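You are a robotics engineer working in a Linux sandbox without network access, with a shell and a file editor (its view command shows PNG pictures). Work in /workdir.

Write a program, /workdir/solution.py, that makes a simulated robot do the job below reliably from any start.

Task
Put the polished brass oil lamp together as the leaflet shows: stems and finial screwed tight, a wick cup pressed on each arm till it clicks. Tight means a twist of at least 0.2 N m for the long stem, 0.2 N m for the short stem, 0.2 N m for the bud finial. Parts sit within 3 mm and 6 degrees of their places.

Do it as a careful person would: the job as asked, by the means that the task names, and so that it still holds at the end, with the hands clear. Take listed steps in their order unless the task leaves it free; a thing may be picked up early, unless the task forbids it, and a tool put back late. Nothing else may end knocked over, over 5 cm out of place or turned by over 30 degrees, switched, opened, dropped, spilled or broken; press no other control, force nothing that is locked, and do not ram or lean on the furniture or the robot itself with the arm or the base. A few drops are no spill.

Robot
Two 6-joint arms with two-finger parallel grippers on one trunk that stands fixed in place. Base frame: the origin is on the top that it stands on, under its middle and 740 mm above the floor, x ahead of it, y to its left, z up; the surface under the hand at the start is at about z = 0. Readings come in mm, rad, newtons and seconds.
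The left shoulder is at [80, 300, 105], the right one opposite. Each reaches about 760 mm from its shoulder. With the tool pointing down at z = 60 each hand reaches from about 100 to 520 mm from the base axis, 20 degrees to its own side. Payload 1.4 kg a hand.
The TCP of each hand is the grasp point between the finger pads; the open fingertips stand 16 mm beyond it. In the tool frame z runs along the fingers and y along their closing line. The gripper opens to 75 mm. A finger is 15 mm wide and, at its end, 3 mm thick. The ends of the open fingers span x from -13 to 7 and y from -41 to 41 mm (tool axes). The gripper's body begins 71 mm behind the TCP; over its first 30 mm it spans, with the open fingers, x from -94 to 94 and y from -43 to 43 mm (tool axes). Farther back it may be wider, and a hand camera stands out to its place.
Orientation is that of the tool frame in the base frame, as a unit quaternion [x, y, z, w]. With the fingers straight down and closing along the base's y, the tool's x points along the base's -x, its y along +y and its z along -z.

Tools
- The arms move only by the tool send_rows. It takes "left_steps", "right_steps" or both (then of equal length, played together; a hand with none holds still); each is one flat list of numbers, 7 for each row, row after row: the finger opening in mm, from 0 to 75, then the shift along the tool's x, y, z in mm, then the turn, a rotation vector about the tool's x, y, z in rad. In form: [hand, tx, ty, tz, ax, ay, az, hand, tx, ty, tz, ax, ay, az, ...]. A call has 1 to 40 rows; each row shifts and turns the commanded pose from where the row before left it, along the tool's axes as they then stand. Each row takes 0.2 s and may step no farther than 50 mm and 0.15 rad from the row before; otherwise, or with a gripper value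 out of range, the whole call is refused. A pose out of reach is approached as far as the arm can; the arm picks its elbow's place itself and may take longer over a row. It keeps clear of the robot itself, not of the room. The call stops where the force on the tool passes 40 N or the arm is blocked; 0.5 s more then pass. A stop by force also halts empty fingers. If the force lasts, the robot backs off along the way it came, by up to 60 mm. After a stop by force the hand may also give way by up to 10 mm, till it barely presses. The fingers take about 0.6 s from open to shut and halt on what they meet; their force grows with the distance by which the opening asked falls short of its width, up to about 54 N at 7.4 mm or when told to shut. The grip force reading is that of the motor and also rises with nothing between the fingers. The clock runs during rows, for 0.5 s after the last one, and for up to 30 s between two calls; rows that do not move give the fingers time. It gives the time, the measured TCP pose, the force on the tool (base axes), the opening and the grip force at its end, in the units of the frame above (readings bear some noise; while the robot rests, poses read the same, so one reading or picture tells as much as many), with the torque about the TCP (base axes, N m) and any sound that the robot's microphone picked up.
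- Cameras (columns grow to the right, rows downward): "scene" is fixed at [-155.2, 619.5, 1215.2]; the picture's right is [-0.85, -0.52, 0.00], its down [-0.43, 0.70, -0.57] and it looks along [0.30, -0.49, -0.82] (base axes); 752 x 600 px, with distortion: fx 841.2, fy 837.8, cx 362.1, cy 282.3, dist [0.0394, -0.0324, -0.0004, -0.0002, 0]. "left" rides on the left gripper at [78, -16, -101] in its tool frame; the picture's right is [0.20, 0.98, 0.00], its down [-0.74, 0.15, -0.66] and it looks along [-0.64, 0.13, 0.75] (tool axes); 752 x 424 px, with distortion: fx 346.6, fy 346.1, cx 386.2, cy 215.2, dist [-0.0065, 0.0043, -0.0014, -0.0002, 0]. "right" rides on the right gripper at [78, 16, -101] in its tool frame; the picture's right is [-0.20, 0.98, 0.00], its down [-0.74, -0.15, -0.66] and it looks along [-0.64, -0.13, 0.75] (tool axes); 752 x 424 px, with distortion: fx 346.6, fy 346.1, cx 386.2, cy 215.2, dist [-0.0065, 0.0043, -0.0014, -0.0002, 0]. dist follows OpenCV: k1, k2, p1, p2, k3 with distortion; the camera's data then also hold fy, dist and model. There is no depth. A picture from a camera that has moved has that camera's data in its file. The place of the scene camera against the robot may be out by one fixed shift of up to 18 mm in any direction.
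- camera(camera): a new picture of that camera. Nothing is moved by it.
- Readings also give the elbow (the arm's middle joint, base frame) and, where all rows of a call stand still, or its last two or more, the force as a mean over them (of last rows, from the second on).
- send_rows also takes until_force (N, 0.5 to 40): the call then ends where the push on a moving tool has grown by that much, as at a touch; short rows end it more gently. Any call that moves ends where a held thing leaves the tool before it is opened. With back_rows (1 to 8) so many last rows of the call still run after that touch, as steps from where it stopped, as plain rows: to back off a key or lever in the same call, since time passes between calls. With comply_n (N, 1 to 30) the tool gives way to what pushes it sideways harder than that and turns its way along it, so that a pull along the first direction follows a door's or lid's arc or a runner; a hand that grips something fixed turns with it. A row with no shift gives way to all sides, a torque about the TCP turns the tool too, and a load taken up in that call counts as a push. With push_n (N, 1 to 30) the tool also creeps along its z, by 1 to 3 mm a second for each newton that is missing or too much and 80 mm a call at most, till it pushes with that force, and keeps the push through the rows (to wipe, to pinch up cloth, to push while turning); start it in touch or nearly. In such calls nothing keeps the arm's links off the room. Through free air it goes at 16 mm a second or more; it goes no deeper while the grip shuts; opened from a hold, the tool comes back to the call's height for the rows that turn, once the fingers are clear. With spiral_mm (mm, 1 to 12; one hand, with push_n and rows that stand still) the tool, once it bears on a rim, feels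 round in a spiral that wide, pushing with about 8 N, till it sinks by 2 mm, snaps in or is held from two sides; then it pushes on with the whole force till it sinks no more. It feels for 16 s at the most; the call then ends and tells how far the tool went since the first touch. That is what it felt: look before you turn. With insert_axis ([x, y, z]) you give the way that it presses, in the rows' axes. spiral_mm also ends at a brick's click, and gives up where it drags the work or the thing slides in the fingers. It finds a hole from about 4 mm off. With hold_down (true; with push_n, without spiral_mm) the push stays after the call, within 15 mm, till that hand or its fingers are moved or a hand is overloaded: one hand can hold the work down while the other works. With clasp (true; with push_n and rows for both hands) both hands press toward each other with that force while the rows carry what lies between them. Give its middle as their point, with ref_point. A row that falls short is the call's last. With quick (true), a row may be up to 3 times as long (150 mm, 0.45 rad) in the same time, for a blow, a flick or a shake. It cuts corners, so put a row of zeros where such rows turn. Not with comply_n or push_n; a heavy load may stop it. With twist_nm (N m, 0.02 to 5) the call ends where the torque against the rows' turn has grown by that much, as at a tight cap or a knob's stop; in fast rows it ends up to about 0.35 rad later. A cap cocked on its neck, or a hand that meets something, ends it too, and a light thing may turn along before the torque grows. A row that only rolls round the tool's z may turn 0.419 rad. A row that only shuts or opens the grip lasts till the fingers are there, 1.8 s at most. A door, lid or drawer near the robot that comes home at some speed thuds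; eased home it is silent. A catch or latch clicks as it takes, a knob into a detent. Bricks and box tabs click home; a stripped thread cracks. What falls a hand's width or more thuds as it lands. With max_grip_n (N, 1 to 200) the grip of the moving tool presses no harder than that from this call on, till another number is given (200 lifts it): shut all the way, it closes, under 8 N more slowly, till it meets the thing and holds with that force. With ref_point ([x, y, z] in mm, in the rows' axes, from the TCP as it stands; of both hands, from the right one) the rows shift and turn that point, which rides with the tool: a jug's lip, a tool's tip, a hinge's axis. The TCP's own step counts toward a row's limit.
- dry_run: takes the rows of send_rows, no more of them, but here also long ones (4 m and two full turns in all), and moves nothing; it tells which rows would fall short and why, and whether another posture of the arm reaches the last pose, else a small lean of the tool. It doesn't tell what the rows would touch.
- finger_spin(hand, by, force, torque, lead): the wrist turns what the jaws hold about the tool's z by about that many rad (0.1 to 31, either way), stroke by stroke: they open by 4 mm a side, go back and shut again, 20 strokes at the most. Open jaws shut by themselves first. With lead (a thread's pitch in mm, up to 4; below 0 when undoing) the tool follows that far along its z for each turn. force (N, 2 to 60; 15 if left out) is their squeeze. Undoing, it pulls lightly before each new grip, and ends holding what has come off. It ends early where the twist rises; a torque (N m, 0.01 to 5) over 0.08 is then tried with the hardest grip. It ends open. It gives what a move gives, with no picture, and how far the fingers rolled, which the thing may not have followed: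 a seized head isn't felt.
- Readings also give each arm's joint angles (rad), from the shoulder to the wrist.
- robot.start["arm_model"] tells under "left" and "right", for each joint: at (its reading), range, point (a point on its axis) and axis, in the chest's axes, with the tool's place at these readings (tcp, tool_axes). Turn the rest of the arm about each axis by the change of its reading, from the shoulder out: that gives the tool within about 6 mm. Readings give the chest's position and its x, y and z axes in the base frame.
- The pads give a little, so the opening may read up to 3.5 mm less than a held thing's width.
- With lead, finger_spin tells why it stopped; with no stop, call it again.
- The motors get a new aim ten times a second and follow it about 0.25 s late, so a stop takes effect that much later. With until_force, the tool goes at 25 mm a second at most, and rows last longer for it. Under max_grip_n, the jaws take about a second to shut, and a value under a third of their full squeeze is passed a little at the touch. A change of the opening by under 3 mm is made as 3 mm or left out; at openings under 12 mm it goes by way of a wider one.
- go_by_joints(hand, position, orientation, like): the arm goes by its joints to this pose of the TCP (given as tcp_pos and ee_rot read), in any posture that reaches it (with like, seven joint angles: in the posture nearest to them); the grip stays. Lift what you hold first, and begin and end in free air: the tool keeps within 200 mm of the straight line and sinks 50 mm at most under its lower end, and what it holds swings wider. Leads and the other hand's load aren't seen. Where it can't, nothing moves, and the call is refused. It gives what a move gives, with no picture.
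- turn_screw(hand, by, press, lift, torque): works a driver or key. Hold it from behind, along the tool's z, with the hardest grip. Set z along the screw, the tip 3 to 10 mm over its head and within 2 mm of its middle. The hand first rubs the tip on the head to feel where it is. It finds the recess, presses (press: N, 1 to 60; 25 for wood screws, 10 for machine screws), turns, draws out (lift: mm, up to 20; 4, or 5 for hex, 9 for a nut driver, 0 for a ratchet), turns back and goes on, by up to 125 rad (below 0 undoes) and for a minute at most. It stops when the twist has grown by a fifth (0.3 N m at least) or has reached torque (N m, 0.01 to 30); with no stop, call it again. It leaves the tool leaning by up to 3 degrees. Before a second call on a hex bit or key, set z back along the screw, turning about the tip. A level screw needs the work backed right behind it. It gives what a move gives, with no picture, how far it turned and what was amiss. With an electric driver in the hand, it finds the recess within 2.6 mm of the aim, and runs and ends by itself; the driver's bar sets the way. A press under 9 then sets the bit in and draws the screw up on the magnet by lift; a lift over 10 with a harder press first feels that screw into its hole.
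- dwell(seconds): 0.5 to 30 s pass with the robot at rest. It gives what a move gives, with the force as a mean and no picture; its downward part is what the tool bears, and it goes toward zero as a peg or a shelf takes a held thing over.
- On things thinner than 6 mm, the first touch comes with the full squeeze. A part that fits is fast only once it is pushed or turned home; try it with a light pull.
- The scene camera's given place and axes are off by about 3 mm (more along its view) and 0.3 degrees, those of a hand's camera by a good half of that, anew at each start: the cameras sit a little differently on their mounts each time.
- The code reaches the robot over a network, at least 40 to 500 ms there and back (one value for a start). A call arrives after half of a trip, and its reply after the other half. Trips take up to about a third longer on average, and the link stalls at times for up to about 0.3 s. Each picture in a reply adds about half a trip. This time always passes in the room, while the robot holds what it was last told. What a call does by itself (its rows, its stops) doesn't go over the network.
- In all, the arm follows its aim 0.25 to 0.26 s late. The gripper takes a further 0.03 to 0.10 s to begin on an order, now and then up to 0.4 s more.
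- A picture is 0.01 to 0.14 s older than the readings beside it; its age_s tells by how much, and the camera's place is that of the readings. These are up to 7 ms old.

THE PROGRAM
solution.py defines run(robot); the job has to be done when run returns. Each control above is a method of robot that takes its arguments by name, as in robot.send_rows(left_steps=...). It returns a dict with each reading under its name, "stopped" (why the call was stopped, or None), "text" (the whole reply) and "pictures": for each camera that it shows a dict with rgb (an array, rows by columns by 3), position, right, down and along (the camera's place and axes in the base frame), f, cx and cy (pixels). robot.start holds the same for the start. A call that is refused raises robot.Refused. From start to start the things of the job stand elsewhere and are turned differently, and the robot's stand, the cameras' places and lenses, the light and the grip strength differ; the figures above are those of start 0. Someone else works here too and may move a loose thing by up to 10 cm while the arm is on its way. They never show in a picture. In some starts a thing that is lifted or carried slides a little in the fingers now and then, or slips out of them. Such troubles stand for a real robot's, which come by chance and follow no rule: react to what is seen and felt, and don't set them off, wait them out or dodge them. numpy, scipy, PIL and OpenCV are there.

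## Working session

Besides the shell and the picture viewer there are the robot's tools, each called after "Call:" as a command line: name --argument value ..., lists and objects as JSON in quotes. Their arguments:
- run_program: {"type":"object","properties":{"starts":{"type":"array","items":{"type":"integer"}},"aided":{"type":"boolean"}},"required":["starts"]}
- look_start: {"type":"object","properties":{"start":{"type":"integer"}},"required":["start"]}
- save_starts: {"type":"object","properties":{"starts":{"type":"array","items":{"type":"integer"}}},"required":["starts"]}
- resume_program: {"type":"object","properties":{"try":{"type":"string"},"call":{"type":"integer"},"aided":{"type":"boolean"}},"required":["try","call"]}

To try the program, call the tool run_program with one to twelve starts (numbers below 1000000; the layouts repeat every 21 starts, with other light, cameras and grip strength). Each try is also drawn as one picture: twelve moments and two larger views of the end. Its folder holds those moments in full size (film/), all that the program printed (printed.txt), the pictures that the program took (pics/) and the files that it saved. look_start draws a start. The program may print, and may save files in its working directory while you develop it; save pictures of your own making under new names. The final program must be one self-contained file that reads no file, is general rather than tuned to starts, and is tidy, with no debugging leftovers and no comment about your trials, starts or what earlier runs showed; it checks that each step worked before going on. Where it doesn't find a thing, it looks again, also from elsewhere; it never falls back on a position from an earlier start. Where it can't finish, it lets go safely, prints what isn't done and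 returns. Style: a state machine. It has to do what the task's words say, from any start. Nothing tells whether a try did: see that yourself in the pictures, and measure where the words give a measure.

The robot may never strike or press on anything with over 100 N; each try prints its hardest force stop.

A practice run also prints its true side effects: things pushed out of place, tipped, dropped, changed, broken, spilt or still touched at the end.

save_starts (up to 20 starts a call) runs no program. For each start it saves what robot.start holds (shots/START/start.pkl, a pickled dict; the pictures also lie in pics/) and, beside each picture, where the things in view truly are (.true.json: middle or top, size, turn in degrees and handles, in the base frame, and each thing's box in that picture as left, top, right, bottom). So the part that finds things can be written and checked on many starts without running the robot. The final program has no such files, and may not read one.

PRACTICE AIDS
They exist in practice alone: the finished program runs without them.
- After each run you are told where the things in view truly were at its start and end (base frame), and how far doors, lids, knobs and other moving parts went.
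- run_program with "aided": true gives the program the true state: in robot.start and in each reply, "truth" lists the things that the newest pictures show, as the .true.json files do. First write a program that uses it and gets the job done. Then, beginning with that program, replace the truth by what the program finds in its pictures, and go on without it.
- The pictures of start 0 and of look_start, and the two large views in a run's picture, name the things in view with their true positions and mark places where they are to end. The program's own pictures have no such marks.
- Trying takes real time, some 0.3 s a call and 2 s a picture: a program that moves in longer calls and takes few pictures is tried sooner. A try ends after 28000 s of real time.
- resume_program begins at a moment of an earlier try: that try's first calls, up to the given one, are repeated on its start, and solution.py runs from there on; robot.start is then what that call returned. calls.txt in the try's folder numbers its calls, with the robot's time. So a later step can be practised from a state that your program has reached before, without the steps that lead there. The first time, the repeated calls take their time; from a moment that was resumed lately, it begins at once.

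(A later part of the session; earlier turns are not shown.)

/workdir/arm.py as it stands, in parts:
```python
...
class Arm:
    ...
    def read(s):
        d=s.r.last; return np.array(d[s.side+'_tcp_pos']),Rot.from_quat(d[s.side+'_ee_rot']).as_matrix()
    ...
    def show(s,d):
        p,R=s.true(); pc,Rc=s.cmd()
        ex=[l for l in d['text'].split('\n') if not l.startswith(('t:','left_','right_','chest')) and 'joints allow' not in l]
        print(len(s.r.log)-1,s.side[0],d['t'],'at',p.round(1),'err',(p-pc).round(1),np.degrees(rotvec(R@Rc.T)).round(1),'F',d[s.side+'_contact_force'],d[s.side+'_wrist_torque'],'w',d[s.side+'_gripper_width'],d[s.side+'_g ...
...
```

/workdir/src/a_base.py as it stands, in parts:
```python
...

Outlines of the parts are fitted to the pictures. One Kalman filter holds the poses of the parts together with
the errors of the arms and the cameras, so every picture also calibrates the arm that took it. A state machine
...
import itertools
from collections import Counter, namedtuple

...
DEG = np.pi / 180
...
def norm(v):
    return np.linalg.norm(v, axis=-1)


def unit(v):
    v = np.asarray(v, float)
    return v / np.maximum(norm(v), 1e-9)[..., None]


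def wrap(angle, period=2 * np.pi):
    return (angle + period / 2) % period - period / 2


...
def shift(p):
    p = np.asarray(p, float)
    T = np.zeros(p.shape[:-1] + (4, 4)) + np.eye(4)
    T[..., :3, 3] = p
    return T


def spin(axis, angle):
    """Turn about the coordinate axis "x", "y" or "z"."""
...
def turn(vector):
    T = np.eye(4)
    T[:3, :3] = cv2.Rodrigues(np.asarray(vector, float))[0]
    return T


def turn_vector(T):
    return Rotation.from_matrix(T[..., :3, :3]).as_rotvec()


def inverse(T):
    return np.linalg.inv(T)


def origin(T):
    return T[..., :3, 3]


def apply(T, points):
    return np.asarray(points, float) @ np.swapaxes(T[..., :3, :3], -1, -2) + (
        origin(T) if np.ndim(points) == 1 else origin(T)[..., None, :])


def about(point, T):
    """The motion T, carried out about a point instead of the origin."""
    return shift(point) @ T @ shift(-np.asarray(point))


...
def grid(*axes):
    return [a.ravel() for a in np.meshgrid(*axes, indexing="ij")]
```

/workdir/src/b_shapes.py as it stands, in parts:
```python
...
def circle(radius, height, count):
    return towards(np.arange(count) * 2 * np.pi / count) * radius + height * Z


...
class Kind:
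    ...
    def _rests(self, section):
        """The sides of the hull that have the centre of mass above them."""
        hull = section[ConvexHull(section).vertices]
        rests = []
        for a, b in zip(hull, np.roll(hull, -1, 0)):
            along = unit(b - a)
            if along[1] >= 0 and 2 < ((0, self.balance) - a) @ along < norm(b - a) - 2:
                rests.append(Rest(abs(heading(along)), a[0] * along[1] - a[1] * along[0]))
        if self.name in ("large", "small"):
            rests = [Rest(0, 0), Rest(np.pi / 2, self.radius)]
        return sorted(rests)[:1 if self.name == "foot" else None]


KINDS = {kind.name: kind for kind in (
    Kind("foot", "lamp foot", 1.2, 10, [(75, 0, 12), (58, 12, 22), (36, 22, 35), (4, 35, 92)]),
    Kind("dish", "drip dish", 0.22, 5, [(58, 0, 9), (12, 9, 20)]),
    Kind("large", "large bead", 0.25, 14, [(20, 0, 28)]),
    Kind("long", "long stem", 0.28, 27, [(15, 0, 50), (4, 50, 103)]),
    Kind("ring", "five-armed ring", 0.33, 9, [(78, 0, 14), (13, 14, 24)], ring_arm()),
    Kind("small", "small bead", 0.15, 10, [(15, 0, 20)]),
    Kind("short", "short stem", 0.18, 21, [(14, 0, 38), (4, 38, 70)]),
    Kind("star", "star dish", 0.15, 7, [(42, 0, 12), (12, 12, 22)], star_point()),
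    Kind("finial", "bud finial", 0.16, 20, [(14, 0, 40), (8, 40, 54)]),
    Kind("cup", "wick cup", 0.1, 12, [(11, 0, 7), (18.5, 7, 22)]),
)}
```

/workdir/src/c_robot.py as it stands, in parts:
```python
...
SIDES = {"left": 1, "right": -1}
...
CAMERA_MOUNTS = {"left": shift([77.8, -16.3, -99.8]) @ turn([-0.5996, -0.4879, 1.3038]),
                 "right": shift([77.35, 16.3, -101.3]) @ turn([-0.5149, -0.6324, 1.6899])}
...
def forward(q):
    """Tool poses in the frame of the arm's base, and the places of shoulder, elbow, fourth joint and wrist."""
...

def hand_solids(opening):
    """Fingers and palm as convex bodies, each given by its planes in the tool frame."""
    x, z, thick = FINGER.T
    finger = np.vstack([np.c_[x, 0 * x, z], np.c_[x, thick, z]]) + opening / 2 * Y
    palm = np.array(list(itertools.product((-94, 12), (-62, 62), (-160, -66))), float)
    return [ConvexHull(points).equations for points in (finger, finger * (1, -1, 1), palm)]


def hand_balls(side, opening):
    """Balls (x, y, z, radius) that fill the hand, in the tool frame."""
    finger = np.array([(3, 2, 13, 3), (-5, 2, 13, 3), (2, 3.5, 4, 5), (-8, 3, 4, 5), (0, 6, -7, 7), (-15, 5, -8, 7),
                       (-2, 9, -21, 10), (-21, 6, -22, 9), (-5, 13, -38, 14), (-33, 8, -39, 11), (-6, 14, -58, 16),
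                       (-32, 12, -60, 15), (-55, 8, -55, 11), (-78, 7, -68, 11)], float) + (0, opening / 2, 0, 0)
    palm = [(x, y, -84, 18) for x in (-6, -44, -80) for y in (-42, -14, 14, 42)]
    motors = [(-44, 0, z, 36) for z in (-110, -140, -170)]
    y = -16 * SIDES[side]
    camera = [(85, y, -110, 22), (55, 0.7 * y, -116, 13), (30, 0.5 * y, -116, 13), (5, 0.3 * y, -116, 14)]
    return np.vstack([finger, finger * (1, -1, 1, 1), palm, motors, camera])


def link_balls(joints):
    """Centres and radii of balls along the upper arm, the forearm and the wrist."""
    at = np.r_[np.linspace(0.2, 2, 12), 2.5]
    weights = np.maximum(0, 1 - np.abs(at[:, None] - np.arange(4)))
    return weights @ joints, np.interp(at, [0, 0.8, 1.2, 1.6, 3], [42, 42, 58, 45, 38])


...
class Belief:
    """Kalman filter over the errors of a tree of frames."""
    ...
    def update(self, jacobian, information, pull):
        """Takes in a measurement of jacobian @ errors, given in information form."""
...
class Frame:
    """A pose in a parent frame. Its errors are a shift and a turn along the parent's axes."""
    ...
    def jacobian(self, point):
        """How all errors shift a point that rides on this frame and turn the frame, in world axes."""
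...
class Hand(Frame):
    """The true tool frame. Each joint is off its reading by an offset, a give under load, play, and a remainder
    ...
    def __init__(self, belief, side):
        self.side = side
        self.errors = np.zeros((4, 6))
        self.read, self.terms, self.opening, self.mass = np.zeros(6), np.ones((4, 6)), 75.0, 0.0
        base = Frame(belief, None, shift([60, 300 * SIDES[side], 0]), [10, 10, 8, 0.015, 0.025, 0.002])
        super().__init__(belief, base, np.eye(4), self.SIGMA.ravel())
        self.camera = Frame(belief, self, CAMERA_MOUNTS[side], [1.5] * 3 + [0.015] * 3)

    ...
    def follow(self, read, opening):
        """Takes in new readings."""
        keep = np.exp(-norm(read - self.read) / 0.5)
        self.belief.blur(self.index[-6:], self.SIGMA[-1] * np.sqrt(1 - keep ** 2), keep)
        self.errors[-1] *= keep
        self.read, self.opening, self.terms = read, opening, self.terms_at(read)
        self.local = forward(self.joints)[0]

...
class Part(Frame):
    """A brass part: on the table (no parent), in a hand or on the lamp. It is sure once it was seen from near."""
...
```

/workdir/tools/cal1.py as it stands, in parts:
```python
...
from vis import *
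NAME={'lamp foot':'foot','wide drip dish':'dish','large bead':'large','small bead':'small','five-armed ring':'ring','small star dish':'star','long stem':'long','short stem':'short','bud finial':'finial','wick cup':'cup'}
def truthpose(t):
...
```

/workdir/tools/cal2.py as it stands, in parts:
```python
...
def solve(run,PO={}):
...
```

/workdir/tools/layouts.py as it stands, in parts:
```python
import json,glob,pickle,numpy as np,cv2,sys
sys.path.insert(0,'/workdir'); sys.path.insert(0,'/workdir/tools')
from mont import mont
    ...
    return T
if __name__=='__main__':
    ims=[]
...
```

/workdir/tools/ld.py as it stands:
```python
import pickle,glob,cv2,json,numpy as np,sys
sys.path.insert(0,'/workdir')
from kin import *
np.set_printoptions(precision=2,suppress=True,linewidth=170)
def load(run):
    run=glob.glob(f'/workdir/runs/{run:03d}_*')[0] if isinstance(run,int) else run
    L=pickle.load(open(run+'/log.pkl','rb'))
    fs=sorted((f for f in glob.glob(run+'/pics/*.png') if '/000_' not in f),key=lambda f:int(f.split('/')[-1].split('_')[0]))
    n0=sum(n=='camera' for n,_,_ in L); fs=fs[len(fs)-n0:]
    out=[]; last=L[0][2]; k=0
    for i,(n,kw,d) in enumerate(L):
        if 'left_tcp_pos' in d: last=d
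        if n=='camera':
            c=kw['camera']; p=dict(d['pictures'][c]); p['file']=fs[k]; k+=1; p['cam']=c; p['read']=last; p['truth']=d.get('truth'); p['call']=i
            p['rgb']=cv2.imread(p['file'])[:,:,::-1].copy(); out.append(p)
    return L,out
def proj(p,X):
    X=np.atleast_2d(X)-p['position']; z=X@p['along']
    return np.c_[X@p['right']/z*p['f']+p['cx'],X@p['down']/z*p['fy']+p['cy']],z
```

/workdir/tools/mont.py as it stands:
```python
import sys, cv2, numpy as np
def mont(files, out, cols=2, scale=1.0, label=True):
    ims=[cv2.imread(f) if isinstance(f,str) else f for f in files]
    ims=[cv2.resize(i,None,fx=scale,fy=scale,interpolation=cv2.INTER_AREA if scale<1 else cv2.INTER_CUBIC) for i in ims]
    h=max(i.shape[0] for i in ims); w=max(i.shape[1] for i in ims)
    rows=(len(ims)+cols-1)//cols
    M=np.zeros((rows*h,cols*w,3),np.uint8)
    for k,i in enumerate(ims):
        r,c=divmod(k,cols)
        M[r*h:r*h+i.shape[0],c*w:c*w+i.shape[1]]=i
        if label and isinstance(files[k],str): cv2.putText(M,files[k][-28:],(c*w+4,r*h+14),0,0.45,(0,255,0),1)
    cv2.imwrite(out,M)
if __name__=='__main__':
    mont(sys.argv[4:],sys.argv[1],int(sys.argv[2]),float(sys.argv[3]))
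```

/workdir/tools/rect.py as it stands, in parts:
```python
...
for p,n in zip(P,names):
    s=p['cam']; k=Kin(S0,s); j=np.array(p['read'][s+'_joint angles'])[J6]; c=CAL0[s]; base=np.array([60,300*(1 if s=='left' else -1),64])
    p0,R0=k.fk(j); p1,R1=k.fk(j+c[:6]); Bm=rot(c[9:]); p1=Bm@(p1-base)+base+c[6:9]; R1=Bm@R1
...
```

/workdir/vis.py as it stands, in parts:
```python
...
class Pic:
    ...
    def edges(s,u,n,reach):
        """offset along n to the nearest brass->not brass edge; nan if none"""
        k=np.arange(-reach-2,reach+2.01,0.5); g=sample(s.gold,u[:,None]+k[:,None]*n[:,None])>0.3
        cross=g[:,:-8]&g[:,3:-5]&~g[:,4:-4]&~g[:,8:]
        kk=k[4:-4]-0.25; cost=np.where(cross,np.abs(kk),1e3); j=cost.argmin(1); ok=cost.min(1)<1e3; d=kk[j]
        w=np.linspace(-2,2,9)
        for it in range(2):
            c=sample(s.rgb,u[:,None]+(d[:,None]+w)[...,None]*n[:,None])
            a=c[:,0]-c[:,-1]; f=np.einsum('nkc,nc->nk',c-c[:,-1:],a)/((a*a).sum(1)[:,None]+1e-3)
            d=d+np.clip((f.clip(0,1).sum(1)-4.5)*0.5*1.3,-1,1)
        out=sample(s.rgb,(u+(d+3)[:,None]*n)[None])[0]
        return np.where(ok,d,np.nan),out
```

```bash
cd /workdir && python - <<'E'
s=open('src/b_shapes.py').read()
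s=s.replace("if along[1] >= 0 and 2 < ((0, self.balance) - a) @ along < norm(b - a) - 2:","if along[1] >= 0 and 3.5 < ((0, self.balance) - a) @ along < norm(b - a) - 3.5:")
open('src/b_shapes.py','w').write(s)
s=open('src/c_robot.py').read()
s=s.replace("[1.5] * 3 + [0.015] * 3","[1.5] * 3 + [0.005] * 3")
open('src/c_robot.py','w').write(s)
E
cat > src/d_vision.py <<'E'
# ------------------------------------------------------------------------------------------------------ vision

# score: share of the visible outline that lies on an edge; shown: share of the outline that is visible;
# twist, information and pull describe the part's shift and turn against the camera, about the point centre.
Fit = namedtuple("Fit", "score shown centre twist information pull")
NO_FIT = Fit(0.0, 0.0, None, None, None, None)


def sample(image, pixels):
    flat = np.ascontiguousarray(pixels, np.float32).reshape(len(pixels), -1, 2)
    values = cv2.remap(image, flat, None, cv2.INTER_LINEAR, borderMode=cv2.BORDER_REPLICATE)
    return values.reshape(pixels.shape[:-1] + image.shape[2:])


def disc(radius):
    return cv2.getStructuringElement(cv2.MORPH_ELLIPSE, (2 * int(radius) + 1,) * 2)


def grown(mask, radius):
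    return cv2.dilate(mask.astype(np.uint8), disc(radius)) > 0


def shrunk(mask, radius):
    return cv2.erode(mask.astype(np.uint8), disc(radius)) > 0


def filled(polygons, shape):
    mask = np.zeros(shape, np.uint8)
    for polygon in polygons:
        cv2.fillConvexPoly(mask, np.round(polygon * 16).astype(np.int32), 255, cv2.LINE_8, 4)
    return mask


def moved_by(T, fit):
    return shift(fit.twist[:3]) @ about(fit.centre, turn(fit.twist[3:])) @ T


class Picture:
    """An undistorted picture, with what is brass and what is table in it, and what of the robot is in the way."""

    def __init__(self, data, camera, hands):
        self.camera, self.hands = camera, hands
        self.focal, self.middle = np.array([data["f"], data.get("fy", data["f"])]), np.array([data["cx"], data["cy"]])
        self.shape = data["rgb"].shape[:2]
        lens = np.array([[self.focal[0], 0, self.middle[0]], [0, self.focal[1], self.middle[1]], [0, 0, 1]])
        maps = cv2.initUndistortRectifyMap(lens, np.array(data.get("dist", np.zeros(5)), float), None, lens,
                                           self.shape[::-1], cv2.CV_32FC1)
        self.rgb = cv2.remap(data["rgb"].astype(np.float32), *maps, cv2.INTER_CUBIC,
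                             borderMode=cv2.BORDER_REPLICATE).clip(0, 255)
        red, green, blue = cv2.split(cv2.GaussianBlur(self.rgb, (0, 0), 0.7))
        gold = (green - blue) / (green + blue + 6)
        self.brass = np.clip((gold - 0.17) / 0.22, 0, 1) * (red > 0.95 * green)
        self.brass[(green > 235) & (red > 245) & grown(self.brass > 0.8, 4)] = 1
        self.table = ((red - green) / (red + green + 6) > 0.115) & (gold < 0.2)

    def pixels(self, points):
        return self._project(apply(inverse(self.camera.pose), points))

    def _project(self, local):
        return local[..., :2] / np.maximum(local[..., 2:], 1e-3) * self.focal + self.middle

    def inside(self, pixels, border=3):
        return ((pixels >= border) & (pixels < np.array(self.shape[::-1]) - 1 - border)).all(-1)

    def at_height(self, pixel, height):
        """The point that a pixel shows if it lies at this height."""
        eye = self.camera.pose
        ray = eye[:3, :3] @ np.r_[(pixel - self.middle) / self.focal, 1]
        return origin(eye) + ray * (height - eye[2, 3]) / min(ray[2], -1e-3)

    def detail(self, point):
        """Pixels for a millimetre at a point."""
        return self.focal[0] / max(norm(point - origin(self.camera.pose)), 60)

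    def hidden(self, points, slack=1.5):
        """Which points lie outside the picture or behind the robot."""
        eye = origin(self.camera.pose)
        hidden = ~self.inside(self.pixels(points))
        for hand in self.hands:
            own = hand.camera is self.camera
            to_tool = inverse(hand.pose)
            start, ends = apply(to_tool, eye), apply(to_tool, points)
            for planes in hand_solids(hand.opening):
                room = (slack if own else 2 * slack) - planes[:, :3] @ start - planes[:, 3]
                rate = (ends - start) @ planes[:, :3].T + 1e-9
                enter = np.where(rate < 0, room / rate, 0).max(1, initial=0)
                hidden |= enter < np.where(rate > 0, room / rate, 1).min(1, initial=1)
            if not own:
                centres, radii = link_balls(forward(hand.joints)[1])
                balls = hand_balls(hand.side, hand.opening)
                balls = balls[balls[:, 2] < -100]
                centres = np.vstack([apply(hand.parent.pose, centres), apply(hand.pose, balls[:, :3])]) - eye
                along = np.clip(unit(points - eye) @ centres.T, 0, norm(points - eye)[:, None])
                gaps = norm(unit(points - eye)[:, None] * along[..., None] - centres)
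                hidden |= (gaps < np.r_[radii, balls[:, 3]]).any(1)
        return hidden

    def hulls(self, kind, pose):
        """For each convex piece the corners of its outline: in the part's frame and as pixels."""
        to_camera = inverse(self.camera.pose) @ pose
        found = []
        for piece in kind.pieces:
            local = piece @ to_camera[:3, :3].T + to_camera[:3, 3]
            ahead = local[:, 2] > 12
            if ahead.sum() >= 4:
                pixels = self._project(local[ahead])
                corners = cv2.convexHull(pixels.astype(np.float32), returnPoints=False)[:, 0]
                found.append((piece[ahead][corners], pixels[corners]))
        return found

    def cover(self, parts):
        return filled([pixels for part in parts for _, pixels in self.hulls(part.kind, part.pose)], self.shape)

    def outline(self, kind, pose):
        """Points of a part's outline in the world, and the outward direction of each in the picture."""
        hulls = self.hulls(kind, pose)
        step = np.clip(1.3 * self.detail(origin(pose)), 1.5, 4)
        points, normals = [np.zeros((0, 3))], [np.zeros((0, 2))]
        for corners, pixels in hulls:
            sides = np.roll(pixels, -1, 0) - pixels
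            ends = np.cumsum(norm(sides))
            at = np.arange(step / 2, ends[-1], max(step, ends[-1] / 400))
            side = np.searchsorted(ends, at)
            back = ((ends[side] - at) / norm(sides[side]))[:, None]
            points.append(corners[side] * back + np.roll(corners, -1, 0)[side] * (1 - back))
            normals.append(unit(sides[side, ::-1] * (1, -1)))
        points, normals = apply(pose, np.vstack(points)), np.vstack(normals)
        if len(points):
            beside = self.pixels(points) + 2.2 * normals
            outer = (sample(filled([pixels for _, pixels in hulls], self.shape), beside) < 100) | ~self.inside(beside, 0)
            points, normals = points[outer], normals[outer]
        return points, normals

    def edges(self, pixels, normals, reach):
        """How far along each normal the brass ends; nan where it doesn't within reach."""
        steps = np.arange(-np.ceil(reach) - 1.5, np.ceil(reach) + 1.6, 0.5)
        brass = sample(self.brass, pixels[:, None] + steps[:, None] * normals[:, None])
        drop = (brass[:, :-6] + brass[:, 2:-4] - brass[:, 4:-2] - brass[:, 6:]) / 2
        best = (drop * (1 - 0.3 * (steps[3:-3] / reach) ** 2)).argmax(1)
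        offsets = steps[3:-3][best]
        for _ in range(2):
            across = (offsets[:, None] + np.linspace(-2, 2, 9))[..., None]
            colours = np.sqrt(sample(self.rgb, pixels[:, None] + across * normals[:, None]) + 4)
            change = colours[:, 0] - colours[:, -1]
            share = np.einsum("nkc,nc->nk", colours - colours[:, -1:], change) / (norm(change)[:, None] ** 2 + 1e-3)
            offsets = offsets + np.clip(0.65 * (share.clip(0, 1).sum(1) - 4.5), -0.7, 0.7)
        return np.where(drop[np.arange(len(best)), best] > 0.25, offsets, np.nan)

    def _slopes(self, points, centre):
        """How the pixels of points follow a shift and a turn about centre."""
        eye = self.camera.pose
        local = apply(inverse(eye), points)
        rows = eye[:3, :2].T - local[:, :2, None] / local[:, 2:, None] * eye[:3, 2]
        rows = rows * self.focal[:, None] / local[:, 2:, None]
        return np.concatenate([rows, np.cross((points - centre)[:, None], rows)], -1)

    def _best_shift(self, pixels, normals, spread, tolerance):
        """The shift of a whole outline, likely under the covariance spread, that puts it best on the edges."""
        span = [np.arange(-np.ceil(s), np.ceil(s) + 1) * tolerance for s in 3.5 * np.sqrt(np.diag(spread)) / tolerance]
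        shifts = np.stack(grid(*span), -1)
        some = slice(None, None, 1 + len(pixels) // 100)
        at, across = pixels[some] + shifts[:, None], tolerance * normals[some]
        contrast = (sample(self.brass, at - across) - sample(self.brass, at + across)).mean(1)
        return shifts[np.argmax(contrast - 0.01 * (shifts @ np.linalg.inv(spread) * shifts).sum(1))]

    def fit(self, kind, pose, cov, others=None):
        """Fits a part's outline, given the covariance of its pose against the camera and what others cover."""
        centre = apply(pose, kind.height / 2 * Z)
        detail = self.detail(centre)
        points, normals = self.outline(kind, pose)
        if len(points) < 12:
            return NO_FIT
        shown = ~self.hidden(points)
        if others is not None:
            shown &= sample(others, self.pixels(points) + 2.5 * normals) == 0
        if shown.sum() < 12:
            return NO_FIT
        points, normals = points[shown], normals[shown]

        slopes = self._slopes(points, centre)
        common = slopes.mean(0)
        spread = common @ cov @ common.T + np.eye(2)
        bending = np.einsum("ni,nij->nj", normals, slopes - common)
        reach = np.clip(2.5 * np.sqrt((bending @ cov * bending).sum(1).mean()), 2.5, 25)
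        tolerance = max(1.5, reach / 3, np.sqrt(spread.max()) / 10)
        twist = cov @ common.T @ np.linalg.solve(spread, self._best_shift(self.pixels(points), normals, spread, tolerance))

        noise = np.hypot(0.4, 0.15 * detail)
        for reach in np.r_[np.geomspace(reach + tolerance, 2.5, 4), 2.5]:
            now = apply(shift(twist[:3]) @ about(centre, turn(twist[3:])), points)
            visible = ~self.hidden(now)
            offsets = self.edges(self.pixels(now), normals, reach)
            found = np.isfinite(offsets) & visible
            rows = np.einsum("ni,nij->nj", normals[found], self._slopes(now[found], centre + twist[:3]))
            wanted = offsets[found] + rows @ twist
            for width in (reach, reach / 2, max(2 * noise, reach / 4)):
                weights = 0.2 / max(noise, width / 3) ** 2 / (1 + ((wanted - rows @ twist) / width) ** 2) ** 2
                information, pull = rows.T * weights @ rows, rows.T * weights @ wanted
                twist = cov @ np.linalg.solve(np.eye(6) + information @ cov, pull)
        if visible.sum() < 12:
            return NO_FIT
        score = (np.abs(wanted - rows @ twist) < 2.2 * noise).sum() / visible.sum()

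        sight = centre - origin(self.camera.pose)
        floor = np.diag([(0.1 + 0.2 / detail) ** 2] * 3 + [0.004 ** 2] * 3)
        floor[:3, :3] += np.outer(sight, sight) * ((0.15 + 0.4 / detail) / (2 * kind.radius)) ** 2
        damping = np.linalg.inv(np.eye(6) + information @ floor)
        return Fit(score, shown.mean() * visible.mean(), centre, twist, damping @ information, damping @ pull)

    def recognise(self, blob, others, kinds):
        """The part on the table that explains a blob of brass best, as (quality, kind, pose, shown)."""
        rows, columns = np.nonzero(blob)
        middle = np.array([columns.mean(), rows.mean()])
        half = 1.1 * max(np.ptp(rows), np.ptp(columns)) + 8
        zoom = 48 / half
        window = np.stack(np.meshgrid(np.arange(96), np.arange(96)), -1) / zoom + middle - half
        free = others == 0
        mine, brass, table = (sample(m.astype(np.float32), window)
                              for m in (blob, blob | (self.brass > 0.5) & free, self.table & ~blob & free))
        guesses = []
        for kind in kinds:
            for rest in kind.rests:
                lying = 0.1 < rest.tilt < 3
                for yaw in np.arange(24) * 15 * DEG if lying else [0] if kind.round else np.arange(12) * 6 * DEG:
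                    pose = shift(rest.height * Z) @ spin("z", yaw) @ spin("y", rest.tilt)
                    balance = apply(pose, kind.balance * Z)
                    place = self.at_height(middle, balance[2])
                    if not 0.6 < kind.size * self.detail(place) / (half - 8) < 3.5 - 1.5 * (not lying):
                        break
                    pose = shift(place - balance) @ pose
                    shape = filled([(p - middle + half) * zoom for _, p in self.hulls(kind, pose)], (96, 96))
                    left, top, width, height = cv2.boundingRect(shape)
                    if not width:
                        continue
                    shape = cv2.GaussianBlur(shape, (3, 3), 0)[top:top + height, left:left + width] / np.float32(255)
                    own, both, wrong = (cv2.matchTemplate(m, shape ** 2, cv2.TM_CCORR) for m in (mine, brass, table))
                    unseen = (shape ** 2).sum() - both - wrong
                    _, overlap, _, at = cv2.minMaxLoc(both / (both + mine.sum() - own + wrong + 0.2 * unseen))
                    found = self.at_height(middle + (np.array(at) - (left, top)) / zoom, balance[2])
                    guesses.append((overlap, kind, shift(found - place) @ pose))
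        best, tried = (0.0, None, None, 0.0), Counter()
        for overlap, kind, pose in sorted(guesses, key=lambda guess: -guess[0]):
            tried[kind] += 1
            if overlap < 0.35 or len(tried) > 4 or tried[kind] > 2:
                continue
            for wide in (1.0, 0.4):
                fit = self.fit(kind, pose, np.diag([4 * wide, 4 * wide, 2, 0.02, 0.02, 0.12 * wide]) ** 2, others)
                if fit.score > 0:
                    pose = moved_by(pose, fit)
            quality = (2 * fit.score + overlap) / 3
            if quality > best[0]:
                best = (quality, kind, pose, fit.shown)
        return best


E
sed -i 's/^def hand_solids(opening):/@lru_cache(8)\ndef hand_solids(opening):/; s/^def hand_balls(side, opening):/@lru_cache(16)\ndef hand_balls(side, opening):/' src/c_robot.py
sed -i 's/^from collections import Counter, namedtuple/from collections import Counter, namedtuple\nfrom functools import lru_cache/' src/a_base.py
cat > tools/build.py <<'E'
"build.py [dev|final]: concatenates src/*.py -> lamp.py (+ solution.py)"
import glob,sys
code=''.join(open(f).read() for f in sorted(glob.glob('/workdir/src/*.py'))).rstrip()+'\n'
open('/workdir/lamp.py','w').write(code)
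if 'final' in sys.argv: open('/workdir/solution.py','w').write(code)
if 'dev' in sys.argv: open('/workdir/solution.py','w').write(code+'\n\n'+open('/workdir/tools/wrap.py').read())
E
cat > tools/track0.py <<'E'
"track logged survey runs from truth poses; stores measurements"
import os; os.environ['OMP_NUM_THREADS']=os.environ['OPENBLAS_NUM_THREADS']='1'
import sys,time,pickle; sys.path[:0]=['/workdir','/workdir/tools']
from ld import load
from lamp import *
import lamp
NAME={'lamp foot':'foot','wide drip dish':'dish','large bead':'large','small bead':'small','five-armed ring':'ring','small star dish':'star','long stem':'long','short stem':'short','bud finial':'finial','wick cup':'cup'}
def readq(d,s):
    q=np.array(d[s+'_joint angles'])[[0,1,3,4,5,6]]; q[4]-=np.pi/2
    if s=='left': q[[0,4,5]]*=-1
    return q
def draw(pic,parts,notes={}):
    im=pic.rgb[:,:,::-1].astype(np.uint8).copy()
    for b in parts:
        P,n=pic.outline(b.kind,b.pose)
        if not len(P): continue
        h=pic.hidden(P); U=pic.pixels(P); ins=pic.inside(U,0)
        for u,hh in zip(U[ins],h[ins]): im[int(round(u[1])),int(round(u[0]))]=(255,0,0) if hh else (255,255,0)
        if b in notes and ins.any(): cv2.putText(im,notes[b],tuple(int(v) for v in U[ins].max(0)),0,.4,(0,255,0))
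    return im
def run(r,show=None,keep=None):
    L,P=load(r); B=Belief(); H={s:Hand(B,s) for s in SIDES}; parts=[]; seen=[]
    for d in [x[2] for x in L]:
        for t in d.get('truth') or []:
            if t['name']=='leaflet' or any(norm(np.array(t['centre'])-c)<20 for c in seen): continue
            seen.append(t['centre']); k=KINDS[NAME[t['name']]]; ly=t['tilt']>45; rest=k.rests[int(ly)]
            T=spin('z',t['yaw']*DEG)@spin('y',rest.tilt); o=np.array(t['centre'])-T[:3,2]*t['size'][2]/2; o[2]=rest.height
            s=1 if k.round else 4
            parts.append(Part(B,k,shift(o)@T,[s,s,.5 if ly else .2,.01 if ly else .002,.01 if ly else .002,.03 if ly else .05]))
    for b in parts:
        if not b.kind.round:
            best=(0,)
            for p in [p for p in P if p['cam']=='scene']+[dict(L[0][2]['pictures']['scene'],rgb=cv2.imread(P[0]['file'].rsplit('/',1)[0]+'/000_scene.png')[:,:,::-1],read=L[0][2])]:
                for s in H: H[s].follow(readq(p['read'],s),75.)
                C=shift(p['position']); C[:3,:3]=np.c_[p['right'],p['down'],p['along']]; pic=Picture(p,Frame(Belief(),None,C,[1]*6),H.values())
                for a in np.arange(12)*6*DEG:
                    f=pic.fit(b.kind,b.local@spin('z',a),np.diag([10,10,5,.005,.005,.05])**2)
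                    if f.score*f.shown>best[0]: best=(f.score*f.shown,a+f.twist[5])
            b.local=b.local@spin('z',best[1] if best[0]>.3 else -18*DEG)
    M=[]; out=[]
    for p in P:
        if p['cam']=='scene': continue
        h=H[p['cam']]
        for s in H: H[s].follow(readq(p['read'],s),75.)
        pic=Picture(p,h.camera,H.values()); notes={}; ms=[]
        for b in sorted(parts,key=lambda b:-b.kind.size*pic.detail(b.centre)*(0.3 if pic.hidden(b.centre[None],8)[0] else 1)):
            if pic.detail(b.centre)*b.kind.size<20: continue
            A=b.jacobian(b.centre)-h.camera.jacobian(b.centre); S=A@B.cov@A.T
            f=pic.fit(b.kind,b.pose,S*2,pic.cover([o for o in parts if o is not b]))
            if f.score>0: notes[b]=f'{f.score:.2f}/{f.shown:.1f}'; out.append((b.kind.name,f.score,f.shown,pic.detail(b.centre)))
            if f.score>.5 and f.shown>.3:
                C=h.camera.pose; Q=np.kron(np.eye(2),C[:3,:3].T)
                ms.append(dict(part=parts.index(b),rel=inverse(C)@moved_by(b.pose,f),info=Q@f.information@Q.T,pull=Q@(f.pull-f.information@f.twist),S=Q@S@Q.T,score=f.score))
                B.update(A,f.information,f.pull)
        M.append(dict(cam=p['cam'],q=h.read,ms=ms,file=p['file'],data={k:p[k] for k in('f','fy','cx','cy','dist')}))
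        if show is not None: show.append(draw(pic,parts,notes))
    for s,h in H.items(): print(s,'off',(h.errors[0]/DEG).round(1),'base',(origin(h.parent.local)-[60,300*SIDES[s],0]).round(1),(turn_vector(h.parent.local)/DEG).round(1),'mount',(origin(h.camera.local)-origin(CAMERA_MOUNTS[s])).round(1))
    print({k:round(float(np.median([o[1] for o in out if o[0]==k and o[2]>.3] or [0])),2) for k in KINDS},sum(len(m['ms']) for m in M),'of',sum(o[2]>.3 for o in out))
    return dict(parts=[(b.kind.name,b.local) for b in parts],M=M)
RUNS=[6,22]+[f'/workdir/runs/021_start{n}' for n in (1,2,4,8,11,20)]
if __name__=='__main__':
    from mont import mont
    for i in map(int,sys.argv[1:]):
        t=time.time(); ims=[]; D=run(RUNS[i],ims); pickle.dump(D,open(f'/workdir/my/meas{i}.pkl','wb')); print(RUNS[i],round(time.time()-t))
        mont([ims[k] for k in np.linspace(0,len(ims)-1,4).astype(int)],'/workdir/my/m1.png',2)
E
python tools/build.py && python tools/track0.py 2 3
```

```text
left off [-0.6  0.6  0.2  1.  -3.4 -0.8] base [ 7.9 -5.6 -1.9] [-0.3 -1.2  0. ] mount [-0.6  0.4 -1.6]
right off [ 0.3  0.3  0.3 -0.5  0.6  1.6] base [ 0.8  0.  -0.5] [ 0.1 -0.7  0. ] mount [-0.9  0.1 -0.4]
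{'foot': 0.7, 'dish': 0.32, 'large': 0.81, 'long': 0.64, 'ring': 0.77, 'small': 0.95, 'short': 0.77, 'star': 0.6, 'finial': 0.8, 'cup': 0.67} 222 of 233
/workdir/runs/021_start1 6
left off [ 0.1  0.  -0.   0.1  0.1  0.3] base [ 1.2 -0.  -0.3] [ 0.  -0.6 -0. ] mount [ 1.6  0.1 -1. ]
right off [ 0.9 -0.2  0.3 -3.2  3.9  1.2] base [-11.6   6.5  -1.2] [ 0.3 -0.5 -0. ] mount [-0.4  0.3  0.1]
{'foot': 0.58, 'dish': 0.74, 'large': 0.87, 'long': 0.74, 'ring': 0.77, 'small': 0.93, 'short': 0.8, 'star': 0.55, 'finial': 0.81, 'cup': 0.67} 241 of 258
/workdir/runs/021_start2 5
```

View /workdir/my/m1.png

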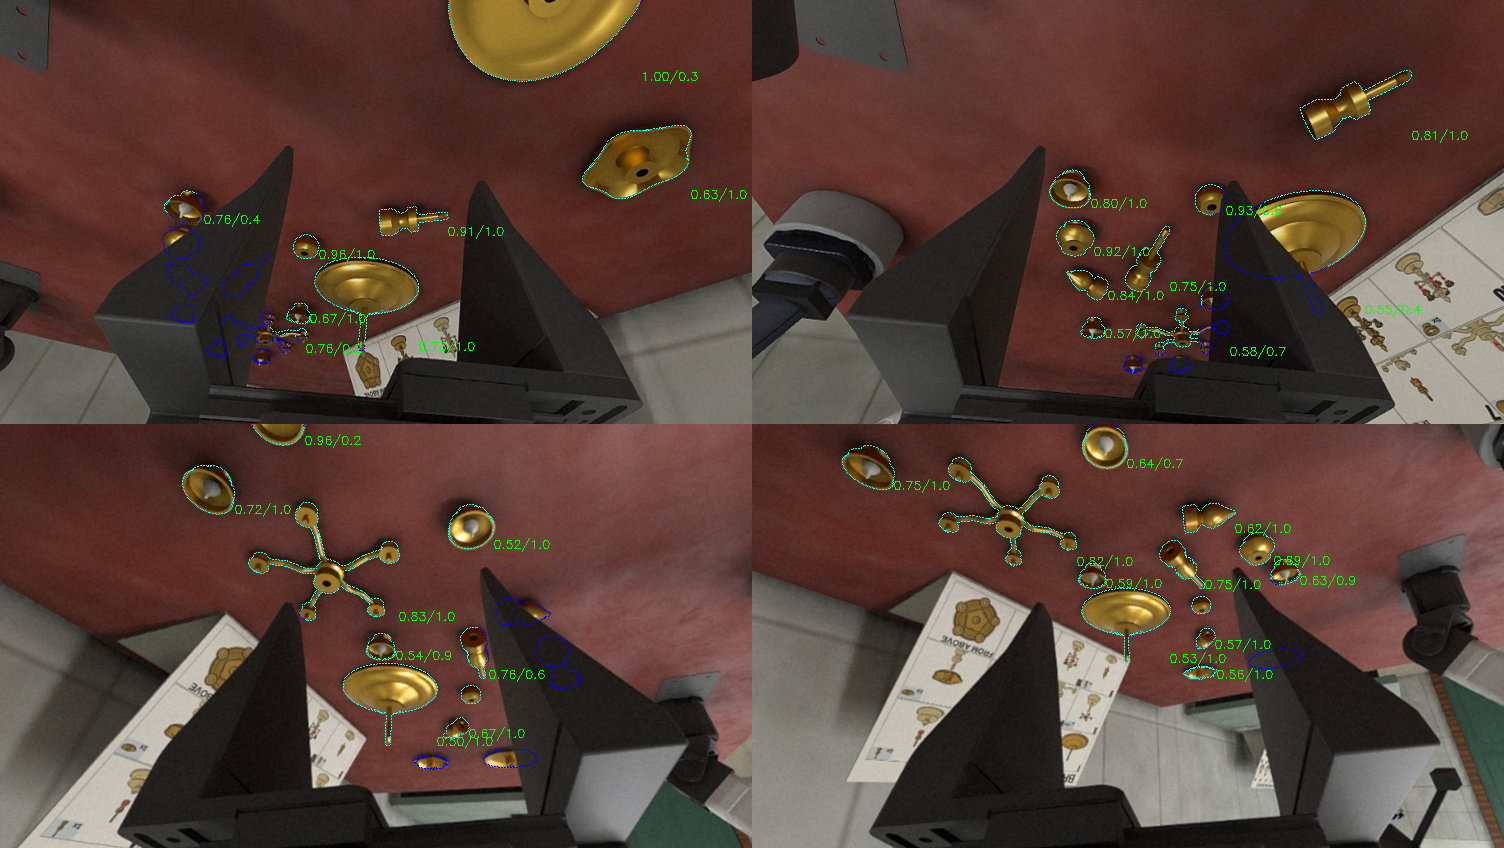

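```bash
cd /workdir && sed -i 's/(-94, 12), (-62, 62), (-160, -66)/(-94, 7), (-62, 62), (-160, -67)/' src/c_robot.py && python tools/build.py && (python tools/track0.py 0 1 2 3 > /tmp/a.txt & python tools/track0.py 4 5 6 7; wait; cat /tmp/a.txt) | cut -c1-190
cat > tools/zoom.py <<'E'
from track0 import *
from mont import mont
def views(i):
    D=pickle.load(open(f'/workdir/my/meas{i}.pkl','rb'))
    for m in D['M']:
        for x in m['ms']: yield m,x,D['parts'][x['part']][0]
def mk(m): return Picture(dict(m['data'],rgb=cv2.imread(m['file'])[:,:,::-1]),Frame(Belief(),None,np.eye(4),[1]*6),[])
def zoom(pic,k,T,N=380):
    P,n=pic.outline(k,T); U=pic.pixels(P); ok=pic.inside(U); U,n=U[ok],n[ok]; c=(U.max(0)+U.min(0))/2; h=np.ptp(U,axis=0).max()/2+6
    g=np.stack(np.meshgrid(*[np.linspace(-h,h,N)]*2),-1)+c
    a=(255*(sample(pic.rgb,g)/255)**.7).astype('u1')[:,:,::-1].copy(); b=cv2.cvtColor((sample(pic.brass,g)*200).astype('u1'),cv2.COLOR_GRAY2BGR)
    d=pic.edges(U,n,2.5)
    for im in (a,b):
        for u,nn,dd in zip(U,n,d):
            f=lambda u:tuple(int(v) for v in (u-c+h)/2/h*N)
            cv2.circle(im,f(u),1,(255,255,0) if np.isfinite(dd) else (255,0,255),-1)
            if np.isfinite(dd): cv2.line(im,f(u),f(u+dd*nn),(0,255,0))
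    return np.vstack([a,b])
if __name__=='__main__':
    ims=[]; V=list(views(int(sys.argv[1])))
    for name in sys.argv[3:]:
        m,x,_=min((v for v in V if v[2]==name),key=lambda v:abs(norm(origin(v[1]['rel']))-float(sys.argv[2]))+.5*norm(origin(v[1]['rel'])[:2]))
        ims.append(zoom(mk(m),KINDS[name],x['rel']))
    mont(ims,'/workdir/my/m1.jpg',len(ims))
E
python tools/zoom.py 3 230 foot dish cup star
```

```text
left off [-0.1  0.7  0.3 -0.   0.  -0.4] base [ 3.   0.5 -3.2] [-0.2 -1.3 -0. ] mount [-0.2  0.9  1.4]
right off [-0.1  0.   0.6 -0.5 -0.1  0.4] base [ 2.1 -0.2 -1.5] [ 0.2 -0.9 -0. ] mount [-1.   0.9 -0.5]
{'foot': 0.56, 'dish': 0.13, 'large': 0.77, 'long': 0.68, 'ring': 0.65, 'small': 0.9, 'short': 0.72, 'star': 0.41, 'finial': 0.83, 'cup': 0.69} 207 of 237
/workdir/runs/021_start4 6
left off [ 0.1 -0.   0.4  0.8  0.8  2.6] base [ 7.6 -1.1 -0.4] [-0.1 -0.9  0. ] mount [ 0.2 -0.2 -1.5]
right off [ 0.   0.5 -0.1  1.1 -1.   2. ] base [ 5.2 -4.2 -2.4] [-0.3 -1.4 -0. ] mount [ 3.2 -0.1  1. ]
{'foot': 0.71, 'dish': 1.0, 'large': 0.84, 'long': 0.62, 'ring': 0.45, 'small': 0.91, 'short': 0.78, 'star': 0.62, 'finial': 0.62, 'cup': 0.62} 176 of 188
/workdir/runs/021_start8 6
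left off [-0.6  0.2  0.6 -1.6 -1.6 -0.9] base [-2.  -0.6  1.4] [-0.3 -1.5 -0. ] mount [-0.  -0.2 -0. ]
right off [-0.1  0.8 -0.5  0.  -0.5  1.4] base [ 0.9 -1.8 -3.9] [-0.  -1.3 -0. ] mount [-0.3  0.1 -0.1]
{'foot': 0.76, 'dish': 0.85, 'large': 0.73, 'long': 0.66, 'ring': 0.73, 'small': 0.9, 'short': 0.82, 'star': 0.54, 'finial': 0.71, 'cup': 0.7} 224 of 241
/workdir/runs/021_start11 7
left off [ 0.8  0.4 -0.1 -1.1  2.9  0.5] base [-2.3  3.8 -3.8] [ 0.2 -1.4  0. ] mount [ 0.5  1.2 -0.4]
right off [ 0.8  0.3 -0.1 -1.4  1.5 -0.4] base [-4.9 -0.7 -2. ] [-0.2 -0.7  0. ] mount [ 0.1  0.1 -1.4]
{'foot': 0.62, 'dish': 0.48, 'large': 0.78, 'long': 0.68, 'ring': 0.65, 'small': 0.97, 'short': 0.74, 'star': 0.59, 'finial': 0.72, 'cup': 0.75} 170 of 199
/workdir/runs/021_start20 6
left off [-0.  -0.3  0.1 -3.6  0.2 -1.7] base [-12.6   0.8   1.4] [-0.1 -0.6 -0. ] mount [-1.4  2.  -0.5]
right off [ 0.1  0.3  0.3  2.4 -0.5  2.6] base [12.8 -3.2 -6.2] [ 0.  -1.4  0. ] mount [ 2.8  0.9 -1.8]
{'foot': 0.63, 'dish': 1.0, 'large': 0.75, 'long': 0.78, 'ring': 0.62, 'small': 0.85, 'short': 0.84, 'star': 0.53, 'finial': 0.81, 'cup': 0.78} 251 of 278
6 11
left off [ 0.4  0.   0.5 -3.8  0.5 -1.4] base [-12.6   0.9   4. ] [ 0.  -0.6  0. ] mount [-1.1  1.3 -0.7]
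right off [-0.2  0.9  0.8  1.5 -0.5  2.2] base [12.5 -2.5  1.1] [-0.1 -1.3 -0. ] mount [2.5 0.2 1.3]
{'foot': 0.73, 'dish': 0.83, 'large': 0.74, 'long': 0.68, 'ring': 0.49, 'small': 0.74, 'short': 0.75, 'star': 0.49, 'finial': 0.83, 'cup': 0.74} 38 of 48
22 3
left off [-0.6  0.5  0.2  1.1 -3.4 -0.8] base [ 8.  -5.6 -2.3] [-0.2 -1.1  0. ] mount [-0.6  0.3 -1.8]
right off [ 0.3  0.4  0.1 -0.3  0.6  1.5] base [ 0.8  0.3 -0.8] [ 0.1 -0.7  0. ] mount [-0.8 -0.  -0.1]
{'foot': 0.69, 'dish': 0.3, 'large': 0.83, 'long': 0.63, 'ring': 0.76, 'small': 0.93, 'short': 0.77, 'star': 0.61, 'finial': 0.79, 'cup': 0.68} 231 of 239
/workdir/runs/021_start1 6
left off [ 0.2 -0.1  0.   0.1  0.1  0.3] base [ 1.  -0.  -0.4] [ 0.1 -0.6 -0. ] mount [ 1.6  0.3 -1.1]
right off [ 0.9 -0.1  0.1 -3.1  3.9  1.2] base [-11.4   6.5  -1.6] [ 0.3 -0.5 -0. ] mount [-0.4  0.5  0.1]
{'foot': 0.59, 'dish': 0.66, 'large': 0.87, 'long': 0.73, 'ring': 0.77, 'small': 0.93, 'short': 0.78, 'star': 0.51, 'finial': 0.8, 'cup': 0.67} 244 of 264
/workdir/runs/021_start2 6
```

View /workdir/my/m1.jpg

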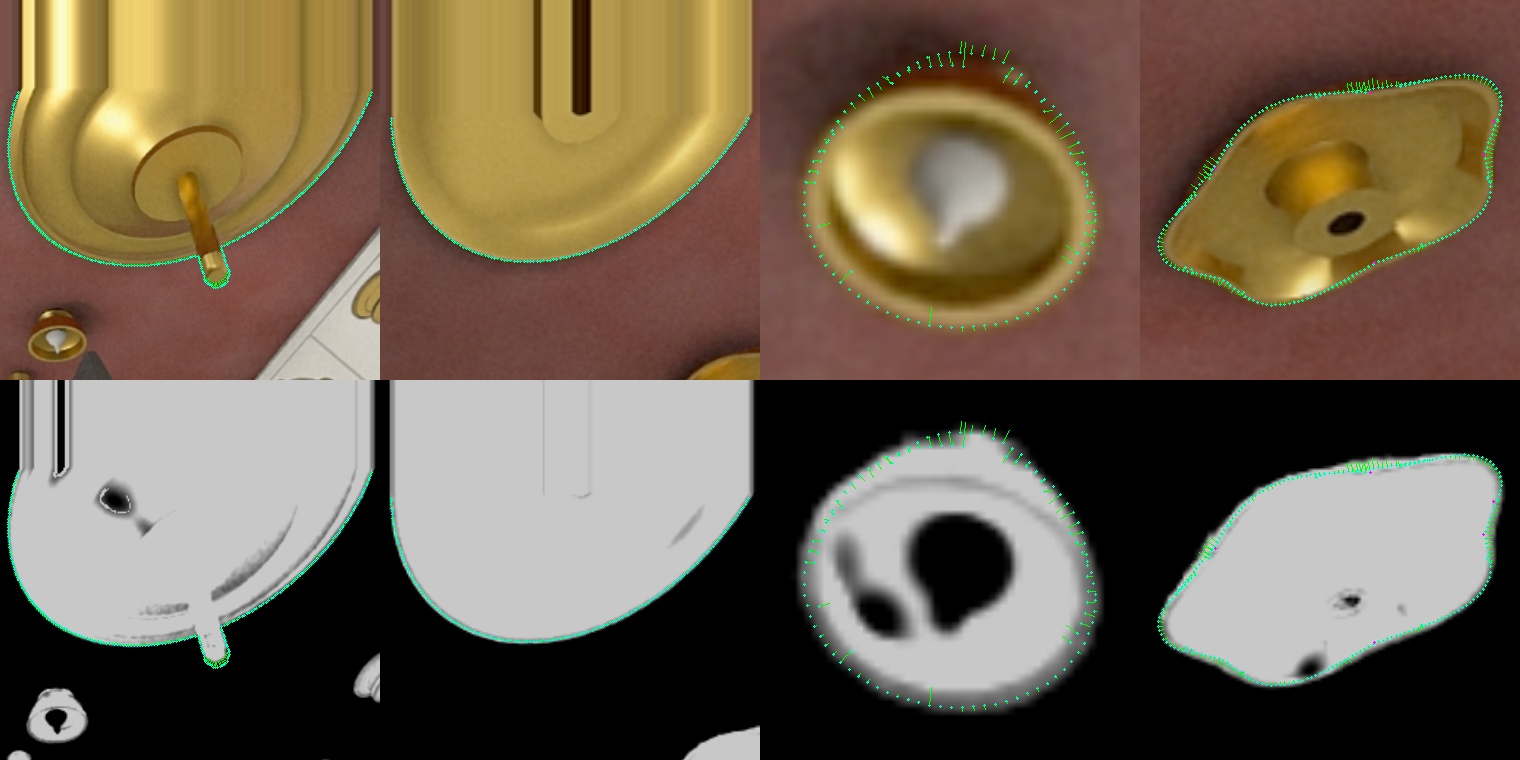

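```bash
cd /workdir && cat > tools/edgestat.py <<'E'
from zoom import *
R=[]
for i in range(8):
    last=None
    for m,x,name in views(i):
        if name not in ('foot','dish','cup','small','large','short','finial'): continue
        if m is not last:
            pic=mk(m); last=m; h=Hand(Belief(),m['cam']); h.parent.local=np.eye(4); h.local=inverse(CAMERA_MOUNTS[m['cam']]); pic.camera=h.camera; pic.hands=[h]
        if pic.detail(origin(x['rel']))>1.6: continue
        P,n=pic.outline(KINDS[name],x['rel']); ok=~pic.hidden(P,3); U,n=pic.pixels(P)[ok],n[ok]
        if len(U)<10: continue
        st=np.arange(-3,3.01,.5); b=sample(pic.brass,U[:,None]+st[:,None]*n[:,None]); good=(b[:,-1]<.2)&(b[:,:5].max(1)>.7)
        d1=np.maximum.accumulate(b[:,::-1],1).sum(1)*.5-3.25; d2=pic.edges(U,n,2.5)
        if isinstance(d2,tuple): d2=d2[0]
        gi=sample(pic.rgb,U+(d1-1.2)[:,None]*n)[:,1]; go=sample(pic.rgb,U+(d1+2)[:,None]*n)[:,1]
        R.append(np.c_[d1,d2,np.log((gi+5)/(go+5))][good&np.isfinite(d2)])
R=np.vstack(R); q=np.quantile(R[:,2],np.linspace(0,1,11))
for a,b in zip(q,q[1:]):
    r=R[(R[:,2]>=a)&(R[:,2]<b)]; md=np.median(r,0); print(f'{md[2]:.2f}',md[:2].round(2),(1.48*np.median(np.abs(r-md),0))[:2].round(2))
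E
cd tools && python edgestat.py
```

```text
-0.76 [-0.89 -0.09] [0.46 0.37]
-0.45 [-0.55 -0.1 ] [0.55 0.5 ]
-0.24 [-0.25 -0.16] [0.65 0.68]
-0.05 [-0.06 -0.33] [0.83 0.81]
0.12 [ 0.05 -0.4 ] [0.96 0.74]
0.28 [ 0.07 -0.4 ] [1.07 0.74]
0.44 [ 0.01 -0.2 ] [0.98 0.69]
0.58 [ 0.01 -0.04] [0.78 0.53]
0.71 [0.15 0.06] [0.62 0.43]
0.89 [0.27 0.1 ] [0.58 0.44]
```

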